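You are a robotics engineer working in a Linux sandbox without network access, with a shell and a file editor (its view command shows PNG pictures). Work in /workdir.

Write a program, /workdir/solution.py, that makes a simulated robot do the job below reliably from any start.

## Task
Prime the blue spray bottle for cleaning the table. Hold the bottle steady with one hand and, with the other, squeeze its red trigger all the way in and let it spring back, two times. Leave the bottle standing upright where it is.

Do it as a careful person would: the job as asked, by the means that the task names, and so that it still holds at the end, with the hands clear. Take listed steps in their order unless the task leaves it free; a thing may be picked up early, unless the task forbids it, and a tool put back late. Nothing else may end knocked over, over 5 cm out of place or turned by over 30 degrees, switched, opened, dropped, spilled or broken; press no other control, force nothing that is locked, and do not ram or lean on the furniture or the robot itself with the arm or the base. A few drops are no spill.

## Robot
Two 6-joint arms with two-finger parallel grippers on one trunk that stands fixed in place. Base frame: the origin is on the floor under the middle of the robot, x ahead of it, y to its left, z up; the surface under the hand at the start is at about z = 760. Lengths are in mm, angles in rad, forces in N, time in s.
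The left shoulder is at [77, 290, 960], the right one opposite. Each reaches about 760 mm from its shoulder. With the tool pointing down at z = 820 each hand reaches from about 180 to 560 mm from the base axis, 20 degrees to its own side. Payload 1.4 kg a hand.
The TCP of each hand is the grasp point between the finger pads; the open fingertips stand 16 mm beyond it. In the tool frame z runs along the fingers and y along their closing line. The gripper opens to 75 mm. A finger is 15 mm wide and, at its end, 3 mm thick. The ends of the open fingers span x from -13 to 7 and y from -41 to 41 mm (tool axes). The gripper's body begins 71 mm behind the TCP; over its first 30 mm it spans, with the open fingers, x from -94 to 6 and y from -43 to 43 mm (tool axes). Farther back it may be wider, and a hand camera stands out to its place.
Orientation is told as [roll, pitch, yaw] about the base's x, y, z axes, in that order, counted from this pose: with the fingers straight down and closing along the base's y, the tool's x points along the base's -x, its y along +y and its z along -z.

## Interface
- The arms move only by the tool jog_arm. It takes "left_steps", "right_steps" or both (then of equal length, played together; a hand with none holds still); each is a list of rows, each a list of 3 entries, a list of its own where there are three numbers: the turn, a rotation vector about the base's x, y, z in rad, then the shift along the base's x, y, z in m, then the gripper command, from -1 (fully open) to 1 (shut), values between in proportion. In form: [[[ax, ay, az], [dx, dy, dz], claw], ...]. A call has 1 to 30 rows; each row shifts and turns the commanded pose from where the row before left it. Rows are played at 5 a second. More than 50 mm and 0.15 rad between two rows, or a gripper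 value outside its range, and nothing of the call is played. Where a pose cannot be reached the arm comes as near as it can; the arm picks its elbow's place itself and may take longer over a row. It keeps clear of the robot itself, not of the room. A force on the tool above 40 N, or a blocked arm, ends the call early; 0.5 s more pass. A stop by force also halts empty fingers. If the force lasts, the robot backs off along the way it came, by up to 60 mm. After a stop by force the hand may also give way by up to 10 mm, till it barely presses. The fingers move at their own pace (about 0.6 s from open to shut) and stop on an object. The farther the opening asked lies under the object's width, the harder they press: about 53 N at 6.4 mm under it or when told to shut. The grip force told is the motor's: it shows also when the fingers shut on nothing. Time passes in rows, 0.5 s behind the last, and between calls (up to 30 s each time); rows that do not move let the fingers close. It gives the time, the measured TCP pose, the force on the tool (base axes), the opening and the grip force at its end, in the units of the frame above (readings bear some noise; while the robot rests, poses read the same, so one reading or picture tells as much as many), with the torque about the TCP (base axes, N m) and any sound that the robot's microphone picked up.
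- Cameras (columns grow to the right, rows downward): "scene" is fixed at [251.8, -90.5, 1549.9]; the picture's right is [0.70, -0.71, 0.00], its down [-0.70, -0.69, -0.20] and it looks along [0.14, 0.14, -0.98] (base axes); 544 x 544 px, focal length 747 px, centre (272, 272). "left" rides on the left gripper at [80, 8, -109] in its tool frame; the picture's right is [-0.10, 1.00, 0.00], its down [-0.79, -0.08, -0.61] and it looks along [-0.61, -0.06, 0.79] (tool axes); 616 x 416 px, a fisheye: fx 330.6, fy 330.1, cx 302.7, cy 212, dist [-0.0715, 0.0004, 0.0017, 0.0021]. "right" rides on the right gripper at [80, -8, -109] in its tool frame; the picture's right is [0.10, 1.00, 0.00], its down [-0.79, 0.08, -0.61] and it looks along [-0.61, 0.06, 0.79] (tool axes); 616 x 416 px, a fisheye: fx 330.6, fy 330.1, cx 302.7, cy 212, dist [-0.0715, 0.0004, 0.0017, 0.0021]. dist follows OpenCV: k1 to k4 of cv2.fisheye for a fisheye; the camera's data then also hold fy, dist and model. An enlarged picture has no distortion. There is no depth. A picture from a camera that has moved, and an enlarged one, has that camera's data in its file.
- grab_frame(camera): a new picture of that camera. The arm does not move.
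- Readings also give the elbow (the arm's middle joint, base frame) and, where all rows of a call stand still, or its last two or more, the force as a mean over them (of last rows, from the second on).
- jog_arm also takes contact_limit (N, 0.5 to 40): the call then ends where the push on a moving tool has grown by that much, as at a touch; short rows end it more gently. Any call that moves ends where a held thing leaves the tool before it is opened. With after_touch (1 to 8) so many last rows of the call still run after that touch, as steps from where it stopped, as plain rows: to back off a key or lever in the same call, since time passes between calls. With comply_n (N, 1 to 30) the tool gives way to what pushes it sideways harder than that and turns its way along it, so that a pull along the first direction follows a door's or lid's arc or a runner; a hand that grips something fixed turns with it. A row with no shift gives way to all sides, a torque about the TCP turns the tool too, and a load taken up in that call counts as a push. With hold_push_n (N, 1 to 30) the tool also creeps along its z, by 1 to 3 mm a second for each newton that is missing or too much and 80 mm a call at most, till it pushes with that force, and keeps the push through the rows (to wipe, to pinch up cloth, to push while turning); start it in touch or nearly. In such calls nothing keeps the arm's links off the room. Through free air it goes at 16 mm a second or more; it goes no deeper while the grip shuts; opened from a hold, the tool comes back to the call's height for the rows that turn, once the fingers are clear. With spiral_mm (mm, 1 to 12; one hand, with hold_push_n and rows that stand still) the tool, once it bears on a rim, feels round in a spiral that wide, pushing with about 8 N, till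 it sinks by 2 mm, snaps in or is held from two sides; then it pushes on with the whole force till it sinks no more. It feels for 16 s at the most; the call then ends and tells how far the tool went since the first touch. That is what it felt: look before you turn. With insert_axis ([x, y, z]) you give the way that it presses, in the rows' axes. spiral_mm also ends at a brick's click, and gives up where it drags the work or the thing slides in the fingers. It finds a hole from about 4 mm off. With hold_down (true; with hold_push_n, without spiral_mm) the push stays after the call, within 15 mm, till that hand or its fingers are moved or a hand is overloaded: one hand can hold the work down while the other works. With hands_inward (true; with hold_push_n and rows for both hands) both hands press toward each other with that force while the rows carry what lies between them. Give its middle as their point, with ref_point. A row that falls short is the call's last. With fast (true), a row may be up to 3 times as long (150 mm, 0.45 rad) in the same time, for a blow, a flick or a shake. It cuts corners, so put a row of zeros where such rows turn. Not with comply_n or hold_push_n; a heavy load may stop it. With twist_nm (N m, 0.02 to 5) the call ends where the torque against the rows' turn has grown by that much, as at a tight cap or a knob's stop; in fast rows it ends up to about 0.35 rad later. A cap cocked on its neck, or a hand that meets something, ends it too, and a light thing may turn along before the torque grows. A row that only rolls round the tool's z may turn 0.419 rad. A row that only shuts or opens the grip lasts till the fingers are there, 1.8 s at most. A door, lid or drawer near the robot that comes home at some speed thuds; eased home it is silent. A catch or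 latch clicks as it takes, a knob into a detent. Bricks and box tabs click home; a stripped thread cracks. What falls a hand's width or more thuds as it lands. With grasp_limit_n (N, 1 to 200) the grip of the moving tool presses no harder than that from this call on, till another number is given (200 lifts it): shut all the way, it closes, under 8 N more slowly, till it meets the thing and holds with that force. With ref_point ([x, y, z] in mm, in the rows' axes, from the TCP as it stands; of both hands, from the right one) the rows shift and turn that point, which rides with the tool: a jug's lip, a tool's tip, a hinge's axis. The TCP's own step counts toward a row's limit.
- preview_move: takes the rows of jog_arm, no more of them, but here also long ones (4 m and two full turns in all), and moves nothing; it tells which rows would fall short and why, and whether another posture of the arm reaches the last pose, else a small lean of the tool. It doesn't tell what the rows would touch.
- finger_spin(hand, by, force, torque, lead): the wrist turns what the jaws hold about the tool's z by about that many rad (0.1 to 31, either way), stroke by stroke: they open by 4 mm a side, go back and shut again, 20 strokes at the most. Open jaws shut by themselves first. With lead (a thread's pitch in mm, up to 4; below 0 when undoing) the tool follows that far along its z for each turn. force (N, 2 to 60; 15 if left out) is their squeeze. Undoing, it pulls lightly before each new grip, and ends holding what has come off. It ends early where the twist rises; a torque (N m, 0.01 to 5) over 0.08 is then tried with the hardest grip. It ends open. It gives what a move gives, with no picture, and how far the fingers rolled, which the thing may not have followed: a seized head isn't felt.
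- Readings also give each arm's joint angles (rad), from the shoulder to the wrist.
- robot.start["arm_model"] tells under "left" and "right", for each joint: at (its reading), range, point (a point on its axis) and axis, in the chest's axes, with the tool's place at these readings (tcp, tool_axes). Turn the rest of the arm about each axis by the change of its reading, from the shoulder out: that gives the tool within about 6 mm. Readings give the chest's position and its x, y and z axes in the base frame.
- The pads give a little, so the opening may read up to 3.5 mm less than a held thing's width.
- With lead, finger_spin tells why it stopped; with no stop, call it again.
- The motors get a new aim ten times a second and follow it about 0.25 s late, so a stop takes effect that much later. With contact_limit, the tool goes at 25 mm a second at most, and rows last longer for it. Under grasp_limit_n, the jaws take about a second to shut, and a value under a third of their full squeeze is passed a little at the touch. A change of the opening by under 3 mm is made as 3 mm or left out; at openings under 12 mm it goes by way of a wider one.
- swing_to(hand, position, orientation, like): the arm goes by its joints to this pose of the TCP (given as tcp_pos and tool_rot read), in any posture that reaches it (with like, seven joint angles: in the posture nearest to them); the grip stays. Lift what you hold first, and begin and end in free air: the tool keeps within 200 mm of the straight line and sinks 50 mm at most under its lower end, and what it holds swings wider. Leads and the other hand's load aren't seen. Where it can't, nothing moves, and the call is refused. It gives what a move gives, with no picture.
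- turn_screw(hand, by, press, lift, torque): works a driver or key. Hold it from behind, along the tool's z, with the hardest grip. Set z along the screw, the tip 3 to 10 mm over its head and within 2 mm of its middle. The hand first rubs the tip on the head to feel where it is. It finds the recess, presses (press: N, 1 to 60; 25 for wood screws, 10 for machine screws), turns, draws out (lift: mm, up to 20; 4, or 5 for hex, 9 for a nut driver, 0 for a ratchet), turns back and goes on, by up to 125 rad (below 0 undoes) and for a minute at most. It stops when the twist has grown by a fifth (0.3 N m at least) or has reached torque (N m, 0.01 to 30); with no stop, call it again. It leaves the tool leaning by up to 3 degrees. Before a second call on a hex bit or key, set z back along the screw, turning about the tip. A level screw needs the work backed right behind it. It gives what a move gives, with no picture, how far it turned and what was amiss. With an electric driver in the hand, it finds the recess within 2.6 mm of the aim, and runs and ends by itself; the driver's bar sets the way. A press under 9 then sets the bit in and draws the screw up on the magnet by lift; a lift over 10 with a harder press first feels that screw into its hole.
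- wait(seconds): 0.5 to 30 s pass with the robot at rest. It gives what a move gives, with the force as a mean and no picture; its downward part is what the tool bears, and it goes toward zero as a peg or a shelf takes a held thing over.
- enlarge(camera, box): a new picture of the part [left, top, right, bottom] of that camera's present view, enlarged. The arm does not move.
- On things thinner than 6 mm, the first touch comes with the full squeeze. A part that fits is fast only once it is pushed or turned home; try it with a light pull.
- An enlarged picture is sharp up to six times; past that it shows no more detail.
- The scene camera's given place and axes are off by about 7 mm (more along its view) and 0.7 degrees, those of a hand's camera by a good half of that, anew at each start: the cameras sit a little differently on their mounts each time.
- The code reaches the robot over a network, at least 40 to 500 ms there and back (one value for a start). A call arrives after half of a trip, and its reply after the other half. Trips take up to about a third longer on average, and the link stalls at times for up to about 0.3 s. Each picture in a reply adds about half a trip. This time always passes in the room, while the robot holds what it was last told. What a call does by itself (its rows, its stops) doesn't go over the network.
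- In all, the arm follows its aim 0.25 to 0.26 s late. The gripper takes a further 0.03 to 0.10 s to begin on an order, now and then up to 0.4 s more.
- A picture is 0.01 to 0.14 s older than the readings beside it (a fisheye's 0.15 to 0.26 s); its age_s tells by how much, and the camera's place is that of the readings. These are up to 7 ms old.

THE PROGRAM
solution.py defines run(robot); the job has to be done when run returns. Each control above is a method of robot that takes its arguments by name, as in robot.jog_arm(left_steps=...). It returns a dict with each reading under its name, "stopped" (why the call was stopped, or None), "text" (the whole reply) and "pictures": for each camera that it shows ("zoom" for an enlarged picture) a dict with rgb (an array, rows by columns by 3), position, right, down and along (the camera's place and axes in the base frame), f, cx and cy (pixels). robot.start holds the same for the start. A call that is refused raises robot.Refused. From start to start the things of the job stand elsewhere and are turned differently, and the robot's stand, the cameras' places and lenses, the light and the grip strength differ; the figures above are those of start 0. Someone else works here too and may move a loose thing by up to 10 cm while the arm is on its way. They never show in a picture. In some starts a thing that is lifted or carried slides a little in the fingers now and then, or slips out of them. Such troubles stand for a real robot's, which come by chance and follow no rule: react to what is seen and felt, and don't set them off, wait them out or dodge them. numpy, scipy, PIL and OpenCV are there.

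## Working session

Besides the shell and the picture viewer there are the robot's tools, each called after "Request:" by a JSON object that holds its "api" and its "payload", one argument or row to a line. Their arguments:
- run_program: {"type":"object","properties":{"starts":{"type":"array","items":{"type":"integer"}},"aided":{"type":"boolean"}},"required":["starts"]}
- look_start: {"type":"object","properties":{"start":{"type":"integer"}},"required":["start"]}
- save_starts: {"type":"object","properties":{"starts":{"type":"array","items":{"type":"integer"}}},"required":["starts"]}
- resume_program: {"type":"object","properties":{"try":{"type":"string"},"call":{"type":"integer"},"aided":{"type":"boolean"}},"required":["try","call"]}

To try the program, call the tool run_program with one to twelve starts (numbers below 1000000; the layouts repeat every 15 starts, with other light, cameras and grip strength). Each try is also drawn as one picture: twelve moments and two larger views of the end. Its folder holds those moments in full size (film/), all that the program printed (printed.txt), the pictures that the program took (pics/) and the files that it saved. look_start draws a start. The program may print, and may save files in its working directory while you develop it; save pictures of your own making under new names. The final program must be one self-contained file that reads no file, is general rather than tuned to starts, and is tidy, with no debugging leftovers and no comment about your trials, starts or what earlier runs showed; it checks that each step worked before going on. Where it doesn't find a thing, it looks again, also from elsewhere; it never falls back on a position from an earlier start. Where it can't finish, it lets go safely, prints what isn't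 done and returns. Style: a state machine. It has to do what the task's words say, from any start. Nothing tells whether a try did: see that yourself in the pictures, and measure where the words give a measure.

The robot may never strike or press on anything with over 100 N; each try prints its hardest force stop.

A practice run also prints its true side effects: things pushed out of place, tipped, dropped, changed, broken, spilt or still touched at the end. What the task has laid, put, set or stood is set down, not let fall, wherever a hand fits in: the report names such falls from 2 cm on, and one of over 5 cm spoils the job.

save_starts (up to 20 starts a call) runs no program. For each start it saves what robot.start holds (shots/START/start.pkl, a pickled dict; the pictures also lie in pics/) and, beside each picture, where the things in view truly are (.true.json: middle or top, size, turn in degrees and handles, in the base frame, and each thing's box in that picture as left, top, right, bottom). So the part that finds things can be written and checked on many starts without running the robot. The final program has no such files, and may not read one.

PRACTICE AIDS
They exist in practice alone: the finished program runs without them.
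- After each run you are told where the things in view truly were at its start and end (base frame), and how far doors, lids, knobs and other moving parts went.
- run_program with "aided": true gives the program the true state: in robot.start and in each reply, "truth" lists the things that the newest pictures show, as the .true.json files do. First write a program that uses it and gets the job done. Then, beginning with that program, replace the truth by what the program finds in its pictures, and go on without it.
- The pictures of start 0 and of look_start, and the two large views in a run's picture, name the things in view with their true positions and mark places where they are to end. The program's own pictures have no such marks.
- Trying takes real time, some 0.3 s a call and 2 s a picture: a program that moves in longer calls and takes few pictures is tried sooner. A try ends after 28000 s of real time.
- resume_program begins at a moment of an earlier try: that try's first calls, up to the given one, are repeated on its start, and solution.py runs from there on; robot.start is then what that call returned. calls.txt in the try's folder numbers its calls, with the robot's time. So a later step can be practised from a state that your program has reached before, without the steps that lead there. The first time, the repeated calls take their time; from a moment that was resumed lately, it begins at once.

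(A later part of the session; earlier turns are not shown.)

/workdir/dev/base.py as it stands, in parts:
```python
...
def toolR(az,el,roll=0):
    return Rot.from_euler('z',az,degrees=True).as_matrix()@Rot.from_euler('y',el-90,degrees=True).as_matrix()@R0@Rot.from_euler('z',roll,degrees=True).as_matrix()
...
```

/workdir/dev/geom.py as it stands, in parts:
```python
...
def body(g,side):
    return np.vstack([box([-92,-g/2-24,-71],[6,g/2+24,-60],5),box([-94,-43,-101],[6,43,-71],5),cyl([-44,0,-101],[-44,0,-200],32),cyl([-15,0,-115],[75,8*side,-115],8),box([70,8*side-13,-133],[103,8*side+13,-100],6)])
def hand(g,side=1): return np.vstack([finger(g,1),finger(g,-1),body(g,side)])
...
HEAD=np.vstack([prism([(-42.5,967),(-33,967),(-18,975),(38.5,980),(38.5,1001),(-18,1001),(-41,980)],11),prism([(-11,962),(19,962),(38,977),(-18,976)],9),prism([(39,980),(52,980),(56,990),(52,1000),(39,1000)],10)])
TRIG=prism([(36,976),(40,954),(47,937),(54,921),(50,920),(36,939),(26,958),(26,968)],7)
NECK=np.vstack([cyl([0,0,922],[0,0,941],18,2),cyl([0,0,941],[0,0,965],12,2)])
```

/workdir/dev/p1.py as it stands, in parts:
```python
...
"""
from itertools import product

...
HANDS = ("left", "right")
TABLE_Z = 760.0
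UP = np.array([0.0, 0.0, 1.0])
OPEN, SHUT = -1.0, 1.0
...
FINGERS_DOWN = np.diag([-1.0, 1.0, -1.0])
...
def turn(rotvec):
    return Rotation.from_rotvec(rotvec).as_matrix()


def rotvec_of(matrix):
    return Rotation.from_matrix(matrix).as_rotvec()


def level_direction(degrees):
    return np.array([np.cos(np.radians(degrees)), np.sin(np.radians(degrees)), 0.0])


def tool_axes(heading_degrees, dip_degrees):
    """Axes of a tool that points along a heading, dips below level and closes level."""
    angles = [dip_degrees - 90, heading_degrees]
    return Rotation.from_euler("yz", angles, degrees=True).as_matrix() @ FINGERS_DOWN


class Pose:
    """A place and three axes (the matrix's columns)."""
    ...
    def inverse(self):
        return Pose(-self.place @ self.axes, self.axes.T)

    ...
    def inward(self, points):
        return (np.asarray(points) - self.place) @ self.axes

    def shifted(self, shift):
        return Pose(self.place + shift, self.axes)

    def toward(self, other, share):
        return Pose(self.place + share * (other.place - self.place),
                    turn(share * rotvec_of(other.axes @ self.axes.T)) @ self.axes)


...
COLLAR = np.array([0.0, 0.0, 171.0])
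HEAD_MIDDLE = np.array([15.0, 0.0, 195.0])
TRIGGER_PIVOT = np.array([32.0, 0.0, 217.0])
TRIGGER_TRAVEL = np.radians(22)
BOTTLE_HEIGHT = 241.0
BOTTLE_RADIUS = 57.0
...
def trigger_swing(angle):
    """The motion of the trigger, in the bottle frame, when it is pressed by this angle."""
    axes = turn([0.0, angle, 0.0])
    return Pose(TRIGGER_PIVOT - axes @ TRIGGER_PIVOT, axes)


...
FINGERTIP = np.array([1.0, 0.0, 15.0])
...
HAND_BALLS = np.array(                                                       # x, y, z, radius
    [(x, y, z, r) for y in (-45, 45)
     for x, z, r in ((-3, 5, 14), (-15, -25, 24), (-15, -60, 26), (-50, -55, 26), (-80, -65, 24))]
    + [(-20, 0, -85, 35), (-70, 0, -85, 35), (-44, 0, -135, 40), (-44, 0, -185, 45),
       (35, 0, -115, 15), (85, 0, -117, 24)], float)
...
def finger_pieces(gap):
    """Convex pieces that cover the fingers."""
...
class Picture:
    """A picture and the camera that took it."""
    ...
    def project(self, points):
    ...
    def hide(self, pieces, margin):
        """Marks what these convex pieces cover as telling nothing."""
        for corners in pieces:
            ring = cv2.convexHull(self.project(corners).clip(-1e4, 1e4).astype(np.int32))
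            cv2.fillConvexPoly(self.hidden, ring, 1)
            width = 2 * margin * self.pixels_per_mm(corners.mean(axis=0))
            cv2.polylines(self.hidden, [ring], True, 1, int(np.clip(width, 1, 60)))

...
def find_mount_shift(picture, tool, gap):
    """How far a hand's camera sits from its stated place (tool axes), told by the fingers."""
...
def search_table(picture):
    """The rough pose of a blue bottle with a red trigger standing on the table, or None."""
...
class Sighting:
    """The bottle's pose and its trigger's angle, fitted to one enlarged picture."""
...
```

```bash
cd /workdir/dev; cat > p2.py <<'E'


# ---------------------------------------------------------------- the arms

JOINT_SLACK = 0.003                                         # how far friction holds a joint back
JOINT_STIFFNESS = np.array([80, 80, 80, 10, 10, 10]) * 1e3  # N mm a rad


class Trouble(Exception):
    """A step did not work."""


def difference(start, end):
    """The shift and the turn from one pose to another."""
    return np.r_[end.place - start.place, rotvec_of(end.axes @ start.axes.T)]


def joint_change(jacobian, motion):
    weights = np.array([1, 1, 1, 200, 200, 200])
    weighted = weights[:, None] * jacobian
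    return np.linalg.solve(weighted.T @ weighted + 25 * np.eye(6), weighted.T @ (weights * motion))


class Arm:
    """One arm: its joints, its camera and its latest readings."""

    def __init__(self, name, start):
        self.name, self.side, self.grip = name, 1 if name == "left" else -1, OPEN
        model = start["arm_model"][name]
        chest = Pose(start["chest position"], np.transpose(start["chest axes"]))
        self.moving = np.ptp(model["range"], axis=1) > 0
        self.limits = np.array(model["range"])[self.moving].T
        self.model_angles = np.array(model["at"])[self.moving]
        self.model_tool = chest @ Pose(model["tcp"], np.transpose(model["tool_axes"]))
        self.pivots = chest.outward(model["point"])[self.moving]
        self.hinges = np.array(model["axis"])[self.moving] @ chest.axes.T
        self.trend = np.zeros(6)    # the way each joint last turned
        self.skew = np.eye(3)       # the turn from the tool's axes as read to its true ones
        self.bottle = None          # where the bottle is by this arm's camera and readings
        self.trail = []             # the poses read on the way in to the bottle
        self.read(start)
        self.lens = Picture(start["pictures"][name])
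        self.stated_mount = self.mount = self.tool.inverse() @ self.lens.camera

    def read(self, reply):
        axes = Rotation.from_euler("xyz", reply[f"{self.name}_tool_rot"]).as_matrix() @ FINGERS_DOWN
        self.reading = Pose(reply[f"{self.name}_tcp_pos"], axes)
        self.angles = np.array(reply[f"{self.name}_joint angles"])[self.moving]
        self.gap = reply[f"{self.name}_finger_gap"]
        self.force = np.array(reply.get(f"{self.name}_mean force", reply[f"{self.name}_wrist_force"]))

    def as_true(self, pose):
        return Pose(pose.place, self.skew @ pose.axes)

    def as_read(self, pose):
        return Pose(pose.place, self.skew.T @ pose.axes)

    @property
    def tool(self):
        return self.as_true(self.reading)

    def motions(self, route):
        """The shift and turn to command for each leg of a route."""
        poses = [self.as_read(pose) for pose in route]
        return [difference(a, b) for a, b in zip(poses, poses[1:])]

    def adopt(self, seen, axes):
        """Takes over the bottle's pose as seen; any turn from its known axes is the tool's skew."""
        correction, tcp = axes @ seen.axes.T, self.reading.place
        self.skew = correction @ self.skew
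        self.bottle = Pose(tcp + correction @ (seen.place - tcp), axes)

    def forward(self, angles):
        """The tool's pose at these joint angles, and its Jacobian."""
        frame, pivots, hinges = Pose(np.zeros(3), np.eye(3)), [], []
        turns = turn(self.hinges * (angles - self.model_angles)[:, None])
        for pivot, hinge, axes in zip(self.pivots, self.hinges, turns):
            pivots.append(frame.outward(pivot))
            hinges.append(frame.axes @ hinge)
            frame = frame @ Pose(pivot - axes @ pivot, axes)
        tool = frame @ self.model_tool
        return tool, np.vstack([np.cross(hinges, tool.place - pivots).T, np.transpose(hinges)])

    def leeway(self, pose):
        """The least angle between a joint and its end at this pose; negative if out of reach."""
        angles, goal = self.angles, self.as_read(pose)
        for _ in range(20):
            tool, jacobian = self.forward(angles)
            error = difference(tool, goal)
            if np.linalg.norm(error[:3]) < 0.5 and np.linalg.norm(error[3:]) < 0.005:
                return np.abs(angles - self.limits).min()
            change = joint_change(jacobian, error)
            angles = np.clip(angles + change / max(1.0, 2 * np.abs(change).max()), *self.limits)
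        return -1.0

    def take_up_slack(self, motion):
        """What to add to a motion's command for the joints that it makes turn back."""
        jacobian = self.forward(self.angles)[1]
        change = joint_change(jacobian, motion)
        trend = np.where(np.abs(change) > 0.002, np.sign(change), self.trend)
        extra, self.trend = jacobian @ (JOINT_SLACK * (trend - self.trend)), trend
        return extra

    def braced(self, pose, force, point):
        """What to command for the soft arm to stay at a pose while it exerts a force at a point."""
        tool, jacobian = self.forward(self.angles)
        wrench = np.r_[force, np.cross(point - pose.place, force)]
        bent = self.forward(self.angles + jacobian.T @ wrench / JOINT_STIFFNESS)[0]
        return Pose(pose.place + bent.place - tool.place, bent.axes @ tool.axes.T @ pose.axes)
E
cat > p3.py <<'E'


class Rig:
    """The robot's two arms and three cameras."""

    def __init__(self, robot):
        self.robot = robot
        self.arms = [Arm(name, robot.start) for name in HANDS]
        self.scene_lens = Picture(robot.start["pictures"]["scene"])

    @staticmethod
    def rows(arm, motions):
        return [[motion[3:].tolist(), (motion[:3] / 1000).tolist(), arm.grip] for motion in motions]

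    def play(self, motions, **options):
        """Plays each arm's rows of shift and turn, then lets the arms come to rest."""
        rows = {f"{arm.name}_steps": self.rows(arm, [*steps, np.zeros(6), np.zeros(6)])
                for arm, steps in motions.items()}
        for first in range(0, max(map(len, rows.values())), 30):
            batch = {key: value[first:first + 30] for key, value in rows.items()}
            reply = self.robot.jog_arm(**batch, **options)
            for arm in self.arms:
                arm.read(reply)
            if reply["stopped"]:
                raise Trouble(f"a move was stopped ({reply['stopped']})")
            if any("out of reach" in key for key in reply):
                raise Trouble("a pose was out of reach")

    def steer(self, routes, pace, take_up_slack=False):
        """Shifts the arms' commands together along their routes, by `pace` mm a row at most."""
        motions = {arm: [] for arm in routes}
        for leg in zip(*(arm.motions(route) for arm, route in routes.items())):
            count = 1 + int(max(max(np.linalg.norm(part[:3]) / pace, np.linalg.norm(part[3:]) / 0.1)
                                for part in leg))
            for arm, part in zip(routes, leg):
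                motions[arm] += [part / count] * count
        if take_up_slack:
            for arm, steps in motions.items():
                steps[-1] = steps[-1] + arm.take_up_slack(count * steps[-1])
        self.play(motions)

    def follow(self, routes, pace):
        """Moves the free arms together from where they are through their lists of poses."""
        self.steer({arm: [arm.tool, *route] for arm, route in routes.items()}, pace, take_up_slack=True)

    def settle(self, arm, pose, tolerance, pace=10.0):
        """Brings the tool to a pose, correcting what the soft joints leave."""
        for _ in range(6):
            if np.linalg.norm(arm.tool.place - pose.place) < tolerance:
                return
            self.follow({arm: [pose]}, pace)
        if np.linalg.norm(arm.tool.place - pose.place) > tolerance + 4:
            raise Trouble(f"the {arm.name} hand does not get to its place")

    def relax(self):
        """Takes back the force that the arms are read to exert."""
        loaded = [arm for arm in self.arms if np.linalg.norm(arm.force) > 6]
        if loaded:
            self.steer({arm: [arm.braced(arm.tool, -arm.force, arm.tool.place), arm.tool]
                        for arm in loaded}, 8.0)

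    def set_grip(self, arm, grip, **options):
        arm.grip = grip
        self.play({arm: [np.zeros(6)] * 4}, **options)

    def allows(self, arm, route):
        """Whether the robot says that it can follow this route."""
        rows = self.rows(arm, arm.motions([arm.tool, *route]))
        return not any("fall short" in key for key in self.robot.preview_move(**{f"{arm.name}_steps": rows}))

    def whole_view(self, name):
        return Picture(self.robot.grab_frame(camera=name)["pictures"][name])

    def close_up(self, name, lens, bottle, search):
        """An enlarged picture of the bottle's head and what lies within `search` of it."""
        ways = np.vstack([lens.camera.axes.T[:2], -lens.camera.axes.T[:2]])
        pixels = lens.project(bottle.outward(HEAD_MIDDLE) + (55 + search) * ways).clip(0, lens.size)
        low, high = pixels.min(axis=0), pixels.max(axis=0)
        side = int(np.clip((high - low).max(), 60, lens.size.min()))
        corner = np.clip((low + high - side) / 2, 0, lens.size - side).astype(int)
        reply = self.robot.enlarge(camera=name, box=[*corner.tolist(), *(corner + side).tolist()])
        return Picture(reply["pictures"]["zoom"])

    def sight_from_above(self, guess, search, lean_doubt=0.005, pressed=False):
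        """The bottle as the scene camera sees it near a guess, or None."""
        picture = self.close_up("scene", self.scene_lens, guess, search)
        sighting = Sighting(picture, guess, search, np.array([lean_doubt, lean_doubt, 0.2]), pressed)
        return sighting if sighting.sound else None

    def sight_from_hand(self, arm, search, lean_doubt=0.06, pressed=False):
        """The bottle as a hand's camera sees it near where that arm knows it, or None."""
        arm.lens.camera = arm.tool @ arm.mount
        picture = self.close_up(arm.name, arm.lens, arm.bottle, search)
        arm.reading = picture.camera @ arm.stated_mount.inverse()
        picture.camera = arm.tool @ arm.mount
        picture.hide([arm.tool.outward(piece) for piece in finger_pieces(arm.gap)], 1.5)
        sighting = Sighting(picture, arm.bottle, search, np.full(3, lean_doubt), pressed)
        return sighting if sighting.sound else None


# ---------------------------------------------------------------- where the hands go
# Headings are in degrees in the bottle frame: at 0 a tool points the way the nozzle does.

HOLD_HEIGHT = 120.0                             # under the shoulder, on which fingers ride up
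HOLD_SHORT = 6.0                                # keeps the fingers' roots off the head
HOLD_APPROACH = ((100, 35), (55, 12), (30, 3))  # distance short of the hold, and height over it
PUSH_APPROACH = (75, 40, 15, 5)                 # distance of the fingertips from the trigger
TRIGGER_SPOT = np.array([54.5, 0.0, 173.0])     # the fingertips' middle as they touch the trigger
DIPS = (4, 6, 8, 10, 12, 15, 18, 22, 26, 32)    # degrees


def hold_pose(heading, dip, short=0.0, lift=0.0):
    place = (HOLD_HEIGHT + lift) * UP - (HOLD_SHORT + short) * level_direction(heading)
    return Pose(place, tool_axes(heading, dip))


def push_pose(heading, dip, short=0.0, angle=0.0):
    """The pose with the fingertips this far short of the trigger, which is pressed by this angle."""
    axes = tool_axes(heading, dip)
    tip = trigger_swing(angle).outward(TRIGGER_SPOT) + [short, 0.0, 0.0]
    return Pose(tip - axes @ FINGERTIP, axes)


def lookout_pose(arm):
    """Above the bottle's height and out of the scene camera's way, looking over the table."""
    return Pose([290.0, 210.0 * arm.side, TABLE_Z + BOTTLE_HEIGHT + 70], tool_axes(-25 * arm.side, 55))


def least_dip(arm, pose_of, heading, offsets, leeway):
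    """The flattest dip at which the arm reaches pose_of(heading, dip, *offset) for all offsets."""
    for dip in DIPS:
        if all(arm.leeway(arm.bottle @ pose_of(heading, dip, *offset)) > leeway for offset in offsets):
            return dip
    return None


def hold_options(arm):
    """Cost, heading and first pose of each way in which this arm can take hold of the bottle."""
    outreach = (arm.bottle.place - arm.pivots[0]) @ arm.bottle.axes
    straight = np.degrees(np.arctan2(outreach[1], outreach[0]))
    for heading in arm.side * np.arange(30, 96, 5):
        last, first = (least_dip(arm, hold_pose, heading, [offset], 0.1)
                       for offset in ((0, 0), HOLD_APPROACH[0]))
        if last and first and last <= 12:
            swing_out = max(0.0, arm.side * (straight - heading))   # toward what stands beside the robot
            cost = 3 * swing_out + 0.5 * abs(abs(heading) - 60) + 3 * last + first
            yield cost, heading, hold_pose(heading, first, *HOLD_APPROACH[0])


def push_options(arm):
    """Cost, heading and first pose of each way in which this arm can push the trigger."""
    for heading in -arm.side * np.array([145, 150, 155, 160, 165, 195, 205]):
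        last, first = (least_dip(arm, push_pose, heading, [offset], 0.15)
                       for offset in ((-10, TRIGGER_TRAVEL), PUSH_APPROACH[:1]))
        if last and first and last <= 18:
            cost = 2 * abs(abs(heading) - 160) + 3 * last + first
            yield cost, heading, push_pose(heading, first, PUSH_APPROACH[0])


def crowding(poses, bottle):
    """How far a hand at these poses comes into the room wanted round the bottle and over the table."""
    balls = bottle.inward(np.array([pose.outward(HAND_BALLS[:, :3]) for pose in poses]))
    aside = np.linalg.norm(balls[..., :2], axis=-1) - BOTTLE_RADIUS
    above = balls[..., 2] - BOTTLE_HEIGHT
    apart = np.where((aside > 0) & (above > 0), np.hypot(aside, above), np.maximum(aside, above))
    room = np.minimum(apart, balls[..., 2]) - HAND_BALLS[:, 3]
    return np.maximum(35 - room.min(axis=1), 0)


def routes_to(arm, goal, bottle):
    """The routes that the arm reaches to a goal; those that keep best clear of the bottle first."""
    def away(pose, by, lift):
        outward = (pose.place - bottle.place) * [1, 1, 0]
        return pose.shifted(by * outward / np.linalg.norm(outward) + lift * UP)

    candidates = []
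    for first, second, lift in product((0, 40), (0, 35, 70), (0, 50, 100)):
        route = [away(arm.tool, first, lift / 2), away(arm.tool.toward(goal, 0.55), second, lift), goal]
        poses = [a.toward(b, share) for a, b in zip([arm.tool, *route], route)
                 for share in (0.25, 0.5, 0.75, 1.0)]
        candidates.append(((crowding(poses, bottle) ** 2).sum() + first + second + lift, route, poses))
    for _, route, poses in sorted(candidates, key=lambda candidate: candidate[0]):
        if all(arm.leeway(pose) > 0.02 for pose in poses[1::2]):
            yield route
E
cat > p4.py <<'E'


# ---------------------------------------------------------------- the job

SQUEEZES = 2
MOST_TROUBLES = 6
GRIP_FORCE = 25.0                   # N
SEATING_FORCE = 2.0                 # N, keeps the bottle's foot flat on the table
HELD_GAPS = (48.0, 70.0)            # the openings at which the fingers are on the body
FULLY_IN = TRIGGER_TRAVEL - np.radians(2)
FULLY_OUT = np.radians(3.5)
STROKE = ([(share * TRIGGER_TRAVEL, push) for share, push in ((0, 1), (0.25, 3.5), (0.5, 5), (0.75, 7))]
          + [(TRIGGER_TRAVEL, push) for push in range(10, 23, 2)])      # trigger angle, then N


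class State(Enum):
    CALIBRATE = "calibrate"
    LOCATE = "locate"
    RISE = "rise"
    STAGE = "stage"
    APPROACH = "approach"
    GRIP = "grip"
    AIM = "aim"
    PRESS = "press"
    RELEASE = "release"
    WITHDRAW = "withdraw"
    VERIFY = "verify"
    DONE = "done"


class Job:
    """One method for each state; each gives the next state or raises Trouble."""

    def __init__(self, robot):
        self.robot, self.rig = robot, Rig(robot)
        self.bottle = None              # its pose in the room
        self.holder = self.pusher = None
        self.headings = {}              # of each arm, in the bottle frame
        self.failed_headings = []
        self.push_dip = None
        self.held = None                # the holder's pose with the bottle at rest in it
        self.stroke = []                # the two hands' commands so far in this squeeze
        self.squeezes = self.troubles = 0
        self.risen = False

    @property
    def ending(self):
        return self.squeezes == SQUEEZES or self.troubles >= MOST_TROUBLES

    def after_trouble(self, state, trouble):
        print(f"{state.value}: {trouble}")
        self.troubles += 1
        if state in (State.APPROACH, State.GRIP):
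            self.failed_headings.append(self.headings[self.holder])
        if state in (State.AIM, State.PRESS):
            self.failed_headings.append(self.headings[self.pusher])
        if state is State.VERIFY:
            return State.DONE
        if self.troubles > MOST_TROUBLES + 2 or (self.ending and state is State.RISE):
            return State.VERIFY
        return State.WITHDRAW

    # ------------------------------------------------------------ seeing

    def find_from_above(self):
        """The bottle's pose by the scene camera, sought first where it was; None if not seen."""
        sighting = self.bottle and self.rig.sight_from_above(self.bottle, 15)
        if not sighting:
            rough = search_table(self.rig.whole_view("scene"))
            sighting = rough and self.rig.sight_from_above(rough, 25)
        return sighting and sighting.bottle

    def find_from_hands(self):
        """The bottle's pose by a hand's camera, sought all over the table; None if not seen."""
        for arm in self.rig.arms:
            arm.skew = np.eye(3)
            arm.bottle = search_table(self.rig.whole_view(arm.name))
            sighting = arm.bottle and self.rig.sight_from_hand(arm, 40, lean_doubt=0.15)
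            if sighting:
                nozzle = sighting.bottle.axes[:, 0]
                return Pose([*sighting.bottle.outward(COLLAR)[:2], TABLE_Z],
                            turn(np.arctan2(nozzle[1], nozzle[0]) * UP))
        return None

    def was_moved(self):
        seen = self.find_from_above()
        if not seen:
            return False
        change = difference(self.bottle, seen)
        return np.linalg.norm(change[:2]) > 15 or abs(change[5]) > 0.15

    def look(self, arm, search):
        """Corrects what an arm knows of the bottle's place and of its own skew."""
        sighting = self.rig.sight_from_hand(arm, search) or self.rig.sight_from_hand(arm, search + 15, 0.12)
        if not sighting:
            raise Trouble(f"the {arm.name} hand's camera does not see the bottle")
        shift = sighting.bottle.outward(COLLAR) - arm.bottle.outward(COLLAR)
        arm.adopt(sighting.bottle, self.bottle.axes)
        if np.linalg.norm(shift) > search + 15 or np.linalg.norm(rotvec_of(arm.skew)) > 0.25:
            raise Trouble("the bottle is not where it was")

    def trigger_angle(self):
        """How far the trigger is pressed, by the camera that sees it best; None if none does."""
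        sightings = [self.rig.sight_from_above(self.bottle, 15, 0.02, pressed=True)]
        if not sightings[0] or sightings[0].trigger_length < 18:
            sightings += [self.rig.sight_from_hand(arm, 12, 0.03, pressed=True) for arm in self.rig.arms]
        best = max(filter(None, sightings), key=lambda sighting: sighting.trigger_length, default=None)
        return best.angle if best and best.trigger_length >= 10 else None

    # ------------------------------------------------------------ moving

    def way_in(self, arm, options):
        """The heading and route of the best option that the robot can follow."""
        def cost(option):
            return option[0] + 30 * sum(abs(option[1] - failed) < 8 for failed in self.failed_headings)

        for _, heading, pose in sorted(options, key=cost):
            for route in islice(routes_to(arm, self.bottle @ pose, self.bottle), 2):
                if self.rig.allows(arm, route):
                    return heading, route
        raise Trouble(f"the {arm.name} hand has no way to the bottle")

    def dip_for(self, arm, pose_of, offsets):
        dip = least_dip(arm, pose_of, self.headings[arm], offsets, 0.06)
        if dip is None:
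            raise Trouble(f"the {arm.name} hand does not reach the bottle")
        return dip

    def line_up(self, arm, pose):
        """Brings a hand to a pose in the bottle frame, till its camera says that it is there."""
        for _ in range(3):
            self.rig.settle(arm, arm.bottle @ pose, 2.5)
            self.look(arm, 15)
            if np.linalg.norm(arm.bottle.inward(arm.tool.place) - pose.place) < 5:
                arm.trail.append(arm.reading)
                return
        raise Trouble(f"the {arm.name} hand does not line up with the bottle")

    def stroke_commands(self, angle, push, trim):
        """The holder's and the pusher's commands for this push at this angle of the trigger."""
        holder, pusher = self.holder, self.pusher
        spot = trigger_swing(angle).outward(TRIGGER_SPOT)
        way = np.cross([0.0, 1.0, 0.0], spot - TRIGGER_PIVOT)
        force = pusher.bottle.axes @ (push * way / np.linalg.norm(way))
        resistance = trim - force * [1, 1, 0] - SEATING_FORCE * UP
        pose = pusher.bottle @ push_pose(self.headings[pusher], self.push_dip, angle=angle)
        return (holder.braced(self.held, resistance, holder.bottle.outward(spot)),
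                pusher.braced(pose, force, pusher.bottle.outward(spot)))

    def command_stroke(self, commands, pace):
        self.rig.steer(dict(zip((self.holder, self.pusher), zip(*commands))), pace)

    # ------------------------------------------------------------ the states

    def calibrate(self):
        for arm in self.rig.arms:
            shift, contrast = find_mount_shift(arm.lens, arm.tool, arm.gap)
            if contrast > 0.4:
                arm.mount = arm.stated_mount.shifted(shift)
        return State.LOCATE

    def locate(self):
        self.bottle = self.find_from_above() or (self.find_from_hands() if self.risen else None)
        if self.bottle:
            return State.STAGE
        if self.risen:
            raise Trouble("no camera sees the bottle")
        return State.RISE

    def rise(self):
        """Lifts both hands straight up, then takes them aside."""
        routes = {}
        for arm in self.rig.arms:
            arm.skew, goal = np.eye(3), lookout_pose(arm)
            via = Pose([*arm.tool.place[:2], goal.place[2]], arm.tool.toward(goal, 0.4).axes)
            if arm.leeway(via) < 0.02:
                via = Pose(via.place, goal.axes)
            routes[arm] = [via, goal]
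        self.rig.follow(routes, 25.0)
        self.risen = True
        return State.VERIFY if self.ending else State.LOCATE

    def stage(self):
        """Shares out the roles and brings both hands before the bottle."""
        for arm in self.rig.arms:
            arm.bottle, arm.skew = self.bottle, np.eye(3)
        for holder, pusher in permutations(self.rig.arms):
            pushes = list(push_options(pusher))
            holds = pushes and list(hold_options(holder))
            if holds:
                break
        else:
            raise Trouble("the hands do not reach the bottle and its trigger")
        self.holder, self.pusher, self.risen = holder, pusher, False
        self.headings[holder], hold_route = self.way_in(holder, holds)
        self.headings[pusher], push_route = self.way_in(pusher, pushes)
        for legs in (slice(0, 2), slice(2, 3)):
            self.rig.follow({holder: hold_route[legs], pusher: push_route[legs]}, 25.0)
            if self.was_moved():
                return State.LOCATE
        return State.APPROACH

    def approach(self):
        """Puts the holder's open fingers round the bottle's body."""
        arm, heading = self.holder, self.headings[self.holder]
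        arm.trail = [arm.reading]
        self.look(arm, 50)
        for offset in HOLD_APPROACH[1:]:
            self.line_up(arm, hold_pose(heading, self.dip_for(arm, hold_pose, [offset]), *offset))
        self.rig.settle(arm, arm.bottle @ hold_pose(heading, self.dip_for(arm, hold_pose, [(0, 0)])), 2.5)
        return State.GRIP

    def grip(self):
        arm, before = self.holder, self.holder.tool
        self.rig.set_grip(arm, SHUT, grasp_limit_n=GRIP_FORCE)
        self.check_hold(before)
        self.held = arm.tool
        seen = self.rig.sight_from_above(self.bottle, 15)
        self.bottle = seen.bottle if seen else self.bottle
        return State.AIM

    def check_hold(self, pose):
        if not HELD_GAPS[0] < self.holder.gap < HELD_GAPS[1]:
            raise Trouble("the fingers are not on the bottle's body")
        if np.linalg.norm(self.holder.tool.place - pose.place) > 12:
            raise Trouble("the bottle is not held steady")

    def aim(self):
        """Brings the pusher's shut fingertips just before the trigger."""
        arm, heading = self.pusher, self.headings[self.pusher]
        _, far, near, last = PUSH_APPROACH
        if not arm.trail:
            arm.trail = [arm.reading]
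            self.look(arm, 50)
            self.line_up(arm, push_pose(heading, self.dip_for(arm, push_pose, [(far, 0)]), far))
            self.rig.set_grip(arm, SHUT)
            self.push_dip = self.dip_for(arm, push_pose, [(near, 0), (-10, TRIGGER_TRAVEL)])
        self.line_up(arm, push_pose(heading, self.push_dip, near))
        self.rig.settle(arm, arm.bottle @ push_pose(heading, self.push_dip, last), 2.0, pace=4.0)
        return State.PRESS

    def press(self):
        """Pushes harder step by step, the holder bracing alike, till the trigger is at its stop."""
        holder, pusher = self.holder, self.pusher
        self.stroke, trim, before = [(holder.tool, pusher.tool)], np.zeros(3), None
        for angle, push in STROKE:
            trim = trim + 0.3 * (self.held.place - holder.tool.place) * [1, 1, 0]
            self.stroke.append(self.stroke_commands(angle, push, trim))
            self.command_stroke(self.stroke[-2:], 6.0)
            self.check_hold(self.held)
            tip = pusher.bottle.inward(pusher.tool.outward(FINGERTIP) - holder.tool.place + self.held.place)
            if abs(tip[1]) > 9 or tip[0] < 18:
                raise Trouble("the fingertips are off the trigger")
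            if angle == TRIGGER_TRAVEL:
                seen = self.trigger_angle()
                if seen is None:
                    at_stop = push >= 18 and tip[0] < trigger_swing(angle).outward(TRIGGER_SPOT)[0]
                else:
                    at_stop = seen > FULLY_IN and before is not None and seen - before < np.radians(0.7)
                if at_stop or (push == STROKE[-1][1] and (seen or 0) > FULLY_IN):
                    self.squeezes += 1
                    return State.RELEASE
                before = seen
        raise Trouble("the trigger does not go all the way in")

    def release(self):
        """Takes the push back the way it was built up, and sees the trigger spring out."""
        self.command_stroke(self.stroke[::-1], 15.0)
        clear = push_pose(self.headings[self.pusher], self.push_dip, PUSH_APPROACH[2])
        self.rig.follow({self.holder: [self.held], self.pusher: [self.pusher.bottle @ clear]}, 10.0)
        if (self.trigger_angle() or 0.0) > FULLY_OUT:
            raise Trouble("the trigger has not sprung back")
        return State.WITHDRAW if self.ending else State.AIM

    def withdraw(self):
        """Takes the pusher away, then opens the holder and takes it away, each the way it came."""
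        self.rig.relax()
        for arm in filter(None, (self.pusher, self.holder)):
            if arm is self.holder and arm.grip == SHUT:
                arm.trail.append(arm.reading)
                self.rig.set_grip(arm, OPEN)
            route, arm.trail = [arm.as_true(pose) for pose in reversed(arm.trail)], []
            if route:
                self.rig.follow({arm: route}, 10.0)
            if arm.grip == SHUT:
                self.rig.set_grip(arm, OPEN)
        return State.RISE if self.ending or not self.bottle else State.LOCATE

    def verify(self):
        if self.squeezes < SQUEEZES:
            print(f"Not done: the trigger was squeezed {self.squeezes} of {SQUEEZES} times.")
        elif self.rig.sight_from_above(self.bottle, 20) or self.find_from_hands():
            print(f"Done: the trigger was squeezed {SQUEEZES} times and the bottle stands upright.")
        else:
            print("Not done: the trigger was squeezed, but the bottle is not seen upright in its place.")
        return State.DONE


def run(robot):
    job, state = Job(robot), State.CALIBRATE
    while state is not State.DONE:
        try:
            state = getattr(job, state.value)()
        except (Trouble, robot.Refused) as trouble:
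            state = job.after_trouble(state, trouble)
E
sed -i 's/^from itertools import product/from enum import Enum\nfrom itertools import islice, permutations, product/' p1.py
cat > dbg.py <<'E'


# ---- development only
import pickle
np.set_printoptions(precision=1, suppress=True, linewidth=220)
LOG=[]; OUT=[]
def say(*a): OUT.append(' '.join(map(str,a)))
class Spy:
    def __init__(s,r): s.r=r; s.start=r.start; s.Refused=r.Refused; s.truth=r.start.get('truth'); s.n=0; s.t=0
    def __getattr__(s,k):
        f=getattr(s.r,k)
        def g(**a):
            r=f(**a); s.n+=1; s.t=r.get('time',s.t)
            if r.get('truth'): s.truth=r['truth']
            if k=='preview_move' or r.get('stopped') or any('reach' in x for x in r): say('   ',k,r['text'][-300:] if k=='preview_move' else [(x,r[x]) for x in r if 'reach' in x or x=='stopped'])
            LOG.append((k,a,r)); return r
        return g
def TR(spy):
    if not spy.truth: return ''
    T={t['name']:t for t in spy.truth}
    return ' '.join(f"{k[-6:]}={T[k].get('centre')}{'/%s'%T[k]['now'] if 'now' in T[k] else '/%s/%s'%(T[k].get('yaw'),T[k].get('tilt'))}" for k in('spray bottle','trigger') if k in T)
_S=Sighting.__init__
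def S2(s,picture,guess,*a):
    _S(s,picture,guess,*a); LOG.append(('sight',(picture.camera.place,picture.camera.axes,guess.place,guess.axes,a,np.packbits(picture.hidden)),{}))
    say(f'   #{SPY.n} see {LOG[-2][1].get("camera")} d={s.bottle.outward(COLLAR)-guess.outward(COLLAR)} rot={np.degrees(rotvec_of(s.bottle.axes@guess.axes.T))} ang={np.degrees(s.angle):.1f} m={s.match:.2f} n={s.length}/{s.trigger_length}',TR(SPY) if LOG[-2][1].get("camera")=='scene' else '')
Sighting.__init__=S2
_F=Rig.follow
def F2(s,routes,pace):
    try: _F(s,routes,pace)
    finally:
        for arm,r in routes.items():
            e=difference(r[-1],arm.tool);say(f'   #{SPY.n} t={SPY.t} {arm.name} at {arm.tool.place} err {e[:3]} {np.degrees(e[3:])} F {arm.force} gap {arm.gap}')
Rig.follow=F2
_C=Job.command_stroke
def C2(j,c,p):
    try: _C(j,c,p)
    finally:
        H,P=j.holder,j.pusher
        say(f'   #{SPY.n} TIP',P.bottle.inward(P.tool.outward(FINGERTIP)),'HOLD',np.r_[1,1,1,57,57,57]*difference(j.held,H.tool),'F',P.force,H.force,H.gap)
Job.command_stroke=C2
def wrap(name):
    f=getattr(Job,name)
    def g(j):
        say(name.upper(),f't={SPY.t}',list(j.headings.values()),j.push_dip,[np.degrees(rotvec_of(a.skew)) for a in j.rig.arms]); return f(j)
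    setattr(Job,name,g)
for st in State:
    if st is not State.DONE: wrap(st.value)
_A=Job.after_trouble
def A2(j,s,t): say('TROUBLE',s,t); return _A(j,s,t)
Job.after_trouble=A2
_run=run
def run(robot):
    global SPY
    SPY=Spy(robot)
    try: _run(SPY)
    finally:
        open('trace.txt','w').write('\n'.join(OUT)+'\n'); pickle.dump((SPY.start,LOG),open('log.pkl','wb'))
E
cat > mk.sh <<'E'
#!/bin/sh
cd /workdir/dev; cat p1.py p2.py p3.py p4.py "$@" > ../solution.py; python3 -m pyflakes ../solution.py 2>/dev/null; python3 -c "import ast;ast.parse(open('../solution.py').read())"
E
chmod +x mk.sh; ./mk.sh dbg.py
cat > plan.py <<'E'
exec(''.join(open(f'p{i}.py').read() for i in (1,2,3,4)))
import pickle,json,time
np.set_printoptions(precision=0,suppress=True,linewidth=200)
for i in range(30):
    s=pickle.load(open(f'../shots/{i}/start.pkl','rb'));T=json.load(open(f'../shots/{i}/pics/000_scene.true.json'))['things'];b=Pose([*T[0]['centre'][:2],760],turn([0,0,-np.pi/2]))
    o=[];t0=time.time()
    for n,f in(('left',hold_options),('right',push_options)):
        a=Arm(n,s);a.bottle=b;O=sorted(f(a),key=lambda x:x[0]);g=b@O[0][2];r=next(routes_to(a,g,b),None)
        poses=[x.toward(y,t) for x,y in zip([a.tool,*r],r) for t in np.linspace(0,1,9)]
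        lk=lookout_pose(a);via=Pose([*a.tool.place[:2],lk.place[2]],a.tool.toward(lk,.4).axes);via2=Pose([*g.place[:2],lk.place[2]],g.toward(lk,.4).axes)
        o+=[[int(x[1]) for x in O[:3]],'dip %.0f'%np.degrees(np.arcsin(-g.axes[2,2])),r[0].place-a.tool.place,r[1].place-a.tool.toward(g,.55).place,'crowd %.0f'%crowding(poses,b).max(),'lk %.2f %.2f %.2f %.2f|'%(a.leeway(lk),a.leeway(via),a.leeway(Pose(via.place,lk.axes)),a.leeway(via2))]
    print(i,b.place[:2],*o,'%.1f'%(time.time()-t0))
E
python3 plan.py
```

```text
0 [450.   5.] [60, 65, 55] dip 6 [0. 0. 0.] [0. 0. 0.] crowd 0 lk 0.44 0.06 0.50 0.95| [160, 155, 165] dip 4 [0. 0. 0.] [0. 0. 0.] crowd 0 lk 0.44 0.08 0.48 0.83| 0.7
1 [500. 198.] [90, 95, 85] dip 6 [0. 0. 0.] [0. 0. 0.] crowd 0 lk 0.44 0.06 0.36 0.86| [160, 155, 165] dip 4 [0. 0. 0.] [0. 0. 0.] crowd 0 lk 0.44 -1.00 0.41 1.21| 0.6
2 [538.   0.] [60, 65, 70] dip 4 [0. 0. 0.] [0. 0. 0.] crowd 0 lk 0.44 0.06 0.51 1.14| [160, 155, 165] dip 4 [0. 0. 0.] [0. 0. 0.] crowd 0 lk 0.44 0.07 0.48 0.79| 0.5
3 [431.   0.] [65, 70, 75] dip 4 [-30.  27.  50.] [  0.   0. 100.] crowd 47 lk 0.44 0.05 0.51 0.92| [160, 155, 165] dip 4 [0. 0. 0.] [0. 0. 0.] crowd 2 lk 0.44 0.05 0.53 0.83| 0.4
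4 [500. 178.] [75, 80, 85] dip 12 [0. 0. 0.] [0. 0. 0.] crowd 0 lk 0.44 0.05 0.33 0.92| [160, 155, 165] dip 4 [0. 0. 0.] [0. 0. 0.] crowd 0 lk 0.44 0.01 0.46 1.18| 0.6
5 [404. -50.] [60, 55, 65] dip 4 [0. 0. 0.] [0. 0. 0.] crowd 0 lk 0.44 0.05 0.45 0.98| [160, 155, 165] dip 4 [0. 0. 0.] [0. 0. 0.] crowd 0 lk 0.44 0.08 0.49 0.69| 0.8
6 [500.  58.] [65, 70, 60] dip 4 [-32.  24.  50.] [  0.   0. 100.] crowd 28 lk 0.44 0.06 0.53 0.94| [160, 155, 165] dip 4 [0. 0. 0.] [0. 0. 0.] crowd 0 lk 0.44 0.05 0.51 0.93| 0.6
7 [426.  50.] [85, 75, 70] dip 4 [0. 0. 0.] [-27.  22.   0.] crowd 0 lk 0.44 0.09 0.48 0.81| [160, 155, 165] dip 4 [-24. -32.   0.] [0. 0. 0.] crowd 17 lk 0.44 0.03 0.51 0.97| 0.8
8 [500.  90.] [65, 70, 75] dip 6 [0. 0. 0.] [0. 0. 0.] crowd 0 lk 0.44 0.09 0.48 0.93| [160, 155, 165] dip 4 [0. 0. 0.] [0. 0. 0.] crowd 0 lk 0.44 0.03 0.45 1.00| 0.6
9 [610.   0.] [65, 60, 70] dip 4 [0. 0. 0.] [0. 0. 0.] crowd 0 lk 0.44 0.05 0.44 1.39| [160, 155, 165] dip 4 [0. 0. 0.] [0. 0. 0.] crowd 0 lk 0.44 0.06 0.51 0.78| 0.5
10 [347. -50.] [65, 70, 60] dip 4 [-23.  33.   0.] [0. 0. 0.] crowd 9 lk 0.44 0.05 0.45 0.77| [160, 155, 165] dip 6 [-18. -36.  25.] [ 0.  0. 50.] crowd 24 lk 0.44 0.07 0.46 0.70| 0.7
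11 [413.   0.] [70, 75, 60] dip 4 [-13.  38.   0.] [-23.  26.   0.] crowd 8 lk 0.44 0.05 0.53 0.94| [160, 155, 165] dip 4 [-28. -29.  50.] [  0.   0. 100.] crowd 35 lk 0.44 0.05 0.51 0.84| 0.5
12 [366.   0.] [80, 70, 85] dip 4 [0. 0. 0.] [-40.  57.   0.] crowd 2 lk 0.44 0.06 0.53 0.65| [160, 155, 165] dip 4 [-16. -36.   0.] [0. 0. 0.] crowd 12 lk 0.44 0.08 0.49 0.86| 0.6
13 [500.  57.] [65, 60, 70] dip 4 [0. 0. 0.] [0. 0. 0.] crowd 0 lk 0.44 0.09 0.50 0.95| [160, 155, 165] dip 4 [0. 0. 0.] [0. 0. 0.] crowd 0 lk 0.44 0.03 0.51 0.93| 0.4
14 [363.  50.] [90, 85, 95] dip 4 [-22.  34.  25.] [-31.  17.  50.] crowd 32 lk 0.44 0.08 0.48 0.56| [160, 155, 165] dip 4 [-27. -30.  50.] [  0.   0. 100.] crowd 32 lk 0.44 0.03 0.46 0.90| 1.4
15 [450.   5.] [60, 65, 55] dip 6 [-20.  34.   0.] [0. 0. 0.] crowd 12 lk 0.44 0.04 0.53 0.94| [160, 155, 165] dip 4 [-31. -25.  25.] [ 0.  0. 50.] crowd 16 lk 0.44 0.05 0.51 0.83| 0.4
16 [500. 198.] [90, 95, 85] dip 6 [0. 0. 0.] [0. 0. 0.] crowd 0 lk 0.44 0.08 0.42 0.86| [160, 155, 165] dip 4 [0. 0. 0.] [0. 0. 0.] crowd 0 lk 0.44 -1.00 0.45 1.21| 0.4
17 [538.   0.] [60, 65, 70] dip 4 [0. 0. 0.] [0. 0. 0.] crowd 0 lk 0.44 0.07 0.52 1.14| [160, 155, 165] dip 4 [0. 0. 0.] [0. 0. 0.] crowd 0 lk 0.44 0.05 0.45 0.79| 0.5
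18 [431.   0.] [65, 70, 75] dip 4 [0. 0. 0.] [0. 0. 0.] crowd 0 lk 0.44 0.05 0.44 0.92| [160, 155, 165] dip 4 [0. 0. 0.] [0. 0. 0.] crowd 0 lk 0.44 0.08 0.49 0.83| 0.4
19 [500. 178.] [75, 80, 85] dip 12 [0. 0. 0.] [0. 0. 0.] crowd 0 lk 0.44 0.03 0.29 0.92| [160, 155, 165] dip 4 [0. 0. 0.] [0. 0. 0.] crowd 0 lk 0.44 -1.00 0.44 1.18| 0.5
20 [404. -50.] [60, 55, 65] dip 4 [-22.  33.  50.] [  0.   0. 100.] crowd 43 lk 0.44 0.01 0.51 0.98| [160, 155, 165] dip 4 [0. 0. 0.] [0. 0. 0.] crowd 0 lk 0.44 0.08 0.44 0.69| 0.5
21 [500.  58.] [65, 60, 70] dip 4 [0. 0. 0.] [0. 0. 0.] crowd 0 lk 0.44 0.09 0.48 0.94| [160, 155, 165] dip 4 [0. 0. 0.] [0. 0. 0.] crowd 0 lk 0.44 0.01 0.51 0.93| 0.5
22 [426.  50.] [85, 75, 70] dip 4 [0. 0. 0.] [-27.  22.   0.] crowd 3 lk 0.44 0.08 0.48 0.81| [160, 155, 165] dip 4 [-25. -31.  50.] [  0.   0. 100.] crowd 34 lk 0.44 0.01 0.51 0.97| 0.5
23 [500.  90.] [65, 70, 75] dip 6 [0. 0. 0.] [0. 0. 0.] crowd 0 lk 0.44 0.08 0.47 0.92| [160, 155, 165] dip 4 [0. 0. 0.] [0. 0. 0.] crowd 0 lk 0.44 0.04 0.45 1.00| 0.4
24 [610.   0.] [65, 60, 70] dip 4 [0. 0. 0.] [0. 0. 0.] crowd 0 lk 0.44 0.07 0.49 1.38| [160, 155, 165] dip 4 [0. 0. 0.] [0. 0. 0.] crowd 0 lk 0.44 0.05 0.51 0.78| 0.5
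25 [347. -50.] [65, 70, 60] dip 4 [-7. 39.  0.] [-21.  28.   0.] crowd 16 lk 0.44 0.04 0.51 0.77| [160, 155, 165] dip 6 [0. 0. 0.] [0. 0. 0.] crowd 0 lk 0.44 0.08 0.46 0.70| 0.5
26 [413.   0.] [70, 75, 60] dip 4 [0. 0. 0.] [0. 0. 0.] crowd 0 lk 0.44 0.07 0.50 0.94| [160, 155, 165] dip 4 [0. 0. 0.] [0. 0. 0.] crowd 0 lk 0.44 0.06 0.45 0.84| 0.5
27 [366.   0.] [80, 70, 85] dip 4 [-17.  36.  50.] [-28.  21. 100.] crowd 46 lk 0.44 0.06 0.51 0.65| [160, 155, 165] dip 4 [0. 0. 0.] [0. 0. 0.] crowd 0 lk 0.44 0.08 0.51 0.86| 0.7
28 [500.  57.] [65, 60, 70] dip 4 [-32.  24.  50.] [  0.   0. 100.] crowd 30 lk 0.44 0.06 0.53 0.94| [160, 155, 165] dip 4 [0. 0. 0.] [0. 0. 0.] crowd 0 lk 0.44 0.03 0.46 0.93| 0.6
29 [363.  50.] [90, 80, 85] dip 4 [0. 0. 0.] [-30.  19.   0.] crowd 0 lk 0.44 0.08 0.44 0.56| [160, 155, 165] dip 4 [-27. -30.  50.] [  0.   0. 100.] crowd 31 lk 0.44 0.03 0.45 0.90| 1.0
```

```bash
cd /workdir/dev; cat > clr.py <<'E'
from geom import *
B=cKDTree(np.vstack([HEAD,NECK,TRIG]))
for g in (75,57):
  for h in (-50,-40,-30,-20,-10,0):
    o=[]
    for d in (4,8,12,16,20):
        R=toolR(h,d);p=np.array([0,0,880.])-6*np.array([np.cos(np.radians(h)),np.sin(np.radians(h)),0])
        o.append(B.query(hand(g)@R.T+p)[0].min())
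    print(g,h,np.round(o))
P=hand(0,-1)
for hp in (60,70,75):
  o=[]
  for h in (-40,-30,-20,-10,0):
    R=toolR(h,8);p=np.array([0,0,880.])-6*np.array([np.cos(np.radians(h)),np.sin(np.radians(h)),0]);H=cKDTree(hand(57)@R.T+p)
    R2=toolR(hp,6);o.append(H.query(P@R2.T+np.array([0,-34,929])-R2@[1,0,15])[0].min())
  print(hp,np.round(o))
E
python3 clr.py
```

```text
75 -50 [16. 11.  6.  2.  1.]
75 -40 [15. 11.  7.  4.  1.]
75 -30 [15. 10.  6.  4.  1.]
75 -20 [20. 14.  8.  2.  1.]
75 -10 [22. 20. 14.  8.  2.]
75 0 [15. 12. 10.  8.  5.]
57 -50 [10.  5.  2.  0.  0.]
57 -40 [10.  4.  1.  1.  0.]
57 -30 [14.  8.  2.  0.  1.]
57 -20 [19. 14.  7.  2.  0.]
57 -10 [19. 17. 14.  8.  2.]
57 0 [17. 15. 12.  9.  7.]
60 [35. 29. 22. 14.  6.]
70 [36. 32. 25. 18. 10.]
75 [36. 32. 26. 19. 11.]
```

Request:
{"api": "run_program", "payload": {
  "starts": [30,31,40,44],
  "aided": true
}}

```text
start 30: the program ran to its end; ended at 94 s after 71 calls; force stops 0; side effects: none; picture: runs/011_start30/film.png
truly, at the start (base frame, mm): spray bottle middle [450.0, 5.0, 848.0], turned 90.0 degrees; trigger middle [450.0, -35.0, 951.0], turned to -0.0 degrees (shut 0.0, open 22.0); nozzle middle [450.0, -42.0, 990.0], turned to 0.0 degrees (shut 0.0, open 90.0); spray head middle [450.0, 7.0, 885.0], turned 90.0 degrees; microfibre cloth middle [628.0, -201.0, 775.0], its own corners [[572.0, -138.0, 768.0], [569.0, -147.0, 774.0], [561.0, -149.0, 780.0], [577.0, -137.0, 785.0]], 28% lying open; tray middle [663.0, -235.0, 772.0], turned -90.0 degrees
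truly, at the end (base frame, mm): spray bottle middle [449.0, 3.0, 848.0], turned 89.0 degrees; trigger middle [448.0, -37.0, 951.0], turned to -0.0 degrees (shut 0.0, open 22.0); nozzle middle [448.0, -44.0, 990.0], turned to 0.0 degrees (shut 0.0, open 90.0); spray head middle [449.0, 5.0, 885.0], turned 89.0 degrees; tall wardrobe door middle [402.0, 606.0, 1021.0], turned to 0.0 degrees (shut 0.0, open 100.0)
truly, parts that move: trigger turns from 0 (shut) to 22 (open) degrees: -0 at the start, -0 to 22 on the way, -0 at the end; nozzle turns from 0 (shut) to 90 (open) degrees: 0 at the start, 0 to 0 on the way, 0 at the end; tall wardrobe door turns from 0 (shut) to 100 (open) degrees: 0 at the start, 0 to 0 on the way, 0 at the end
Done: the trigger was squeezed 2 times and the bottle stands upright.

start 31: the program ran to its end; ended at 93 s after 60 calls; force stops 0; side effects: none; picture: runs/011_start31/film.png
truly, at the start (base frame, mm): spray bottle middle [500.0, 198.0, 848.0], turned 90.0 degrees; trigger middle [500.0, 158.0, 951.0], turned to -0.0 degrees (shut 0.0, open 22.0); spray head middle [500.0, 200.0, 885.0], turned 90.0 degrees; nozzle middle [500.0, 151.0, 990.0], turned to 0.0 degrees (shut 0.0, open 90.0); tall wardrobe door middle [452.0, 606.0, 1021.0], turned to 0.0 degrees (shut 0.0, open 100.0)
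truly, at the end (base frame, mm): spray bottle middle [501.0, 195.0, 848.0], turned 89.0 degrees; trigger middle [500.0, 155.0, 951.0], turned to -0.0 degrees (shut 0.0, open 22.0); spray head middle [501.0, 198.0, 885.0], turned 89.0 degrees; nozzle middle [500.0, 148.0, 990.0], turned to 0.0 degrees (shut 0.0, open 90.0); tall wardrobe door middle [452.0, 606.0, 1021.0], turned to 0.0 degrees (shut 0.0, open 100.0)
truly, parts that move: trigger turns from 0 (shut) to 22 (open) degrees: -0 at the start, -0 to 22 on the way, -0 at the end; nozzle turns from 0 (shut) to 90 (open) degrees: 0 at the start, 0 to 0 on the way, 0 at the end; tall wardrobe door turns from 0 (shut) to 100 (open) degrees: 0 at the start, 0 to 0 on the way, 0 at the end
Done: the trigger was squeezed 2 times and the bottle stands upright.

start 40: the program ran to its end; ended at 102 s after 80 calls; force stops 0; side effects: none; picture: runs/011_start40/film.png
truly, at the start (base frame, mm): spray bottle middle [347.0, -50.0, 848.0], turned 90.0 degrees; trigger middle [347.0, -90.0, 951.0], turned to -0.0 degrees (shut 0.0, open 22.0); nozzle middle [347.0, -97.0, 990.0], turned to 0.0 degrees (shut 0.0, open 90.0); spray head middle [347.0, -48.0, 885.0], turned 90.0 degrees; microfibre cloth middle [678.0, -301.0, 775.0], its own corners [[622.0, -238.0, 768.0], [619.0, -247.0, 774.0], [611.0, -249.0, 780.0], [627.0, -237.0, 785.0]], 28% lying open; tray middle [713.0, -335.0, 772.0], turned -90.0 degrees
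truly, at the end (base frame, mm): spray bottle middle [346.0, -49.0, 848.0], turned 89.0 degrees; trigger middle [345.0, -90.0, 951.0], turned to -0.0 degrees (shut 0.0, open 22.0); nozzle middle [345.0, -96.0, 990.0], turned to 0.0 degrees (shut 0.0, open 90.0); spray head middle [346.0, -47.0, 885.0], turned 89.0 degrees; tall wardrobe door middle [452.0, 506.0, 1021.0], turned to 0.0 degrees (shut 0.0, open 100.0)
truly, parts that move: trigger turns from 0 (shut) to 22 (open) degrees: -0 at the start, -0 to 22 on the way, -0 at the end; nozzle turns from 0 (shut) to 90 (open) degrees: 0 at the start, 0 to 0 on the way, 0 at the end; tall wardrobe door turns from 0 (shut) to 100 (open) degrees: 0 at the start, 0 to 0 on the way, 0 at the end
Done: the trigger was squeezed 2 times and the bottle stands upright.

start 44: the program ran to its end; ended at 105 s after 96 calls; force stops 0; side effects: none; picture: runs/011_start44/film.png
truly, at the start (base frame, mm): spray bottle middle [363.0, 50.0, 848.0], turned 90.0 degrees; trigger middle [363.0, 10.0, 951.0], turned to -0.0 degrees (shut 0.0, open 22.0); nozzle middle [363.0, 3.0, 990.0], turned to 0.0 degrees (shut 0.0, open 90.0); spray head middle [363.0, 52.0, 885.0], turned 90.0 degrees
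truly, at the end (base frame, mm): spray bottle middle [364.0, 51.0, 848.0], turned 92.0 degrees; trigger middle [365.0, 11.0, 951.0], turned to -0.0 degrees (shut 0.0, open 22.0); spray head middle [364.0, 53.0, 885.0], turned 92.0 degrees; nozzle middle [365.0, 4.0, 990.0], turned to 0.0 degrees (shut 0.0, open 90.0)
truly, parts that move: trigger turns from 0 (shut) to 22 (open) degrees: -0 at the start, -0 to 22 on the way, -0 at the end; nozzle turns from 0 (shut) to 90 (open) degrees: 0 at the start, 0 to 0 on the way, 0 at the end
approach: a pose was out of reach
Done: the trigger was squeezed 2 times and the bottle stands upright.
```

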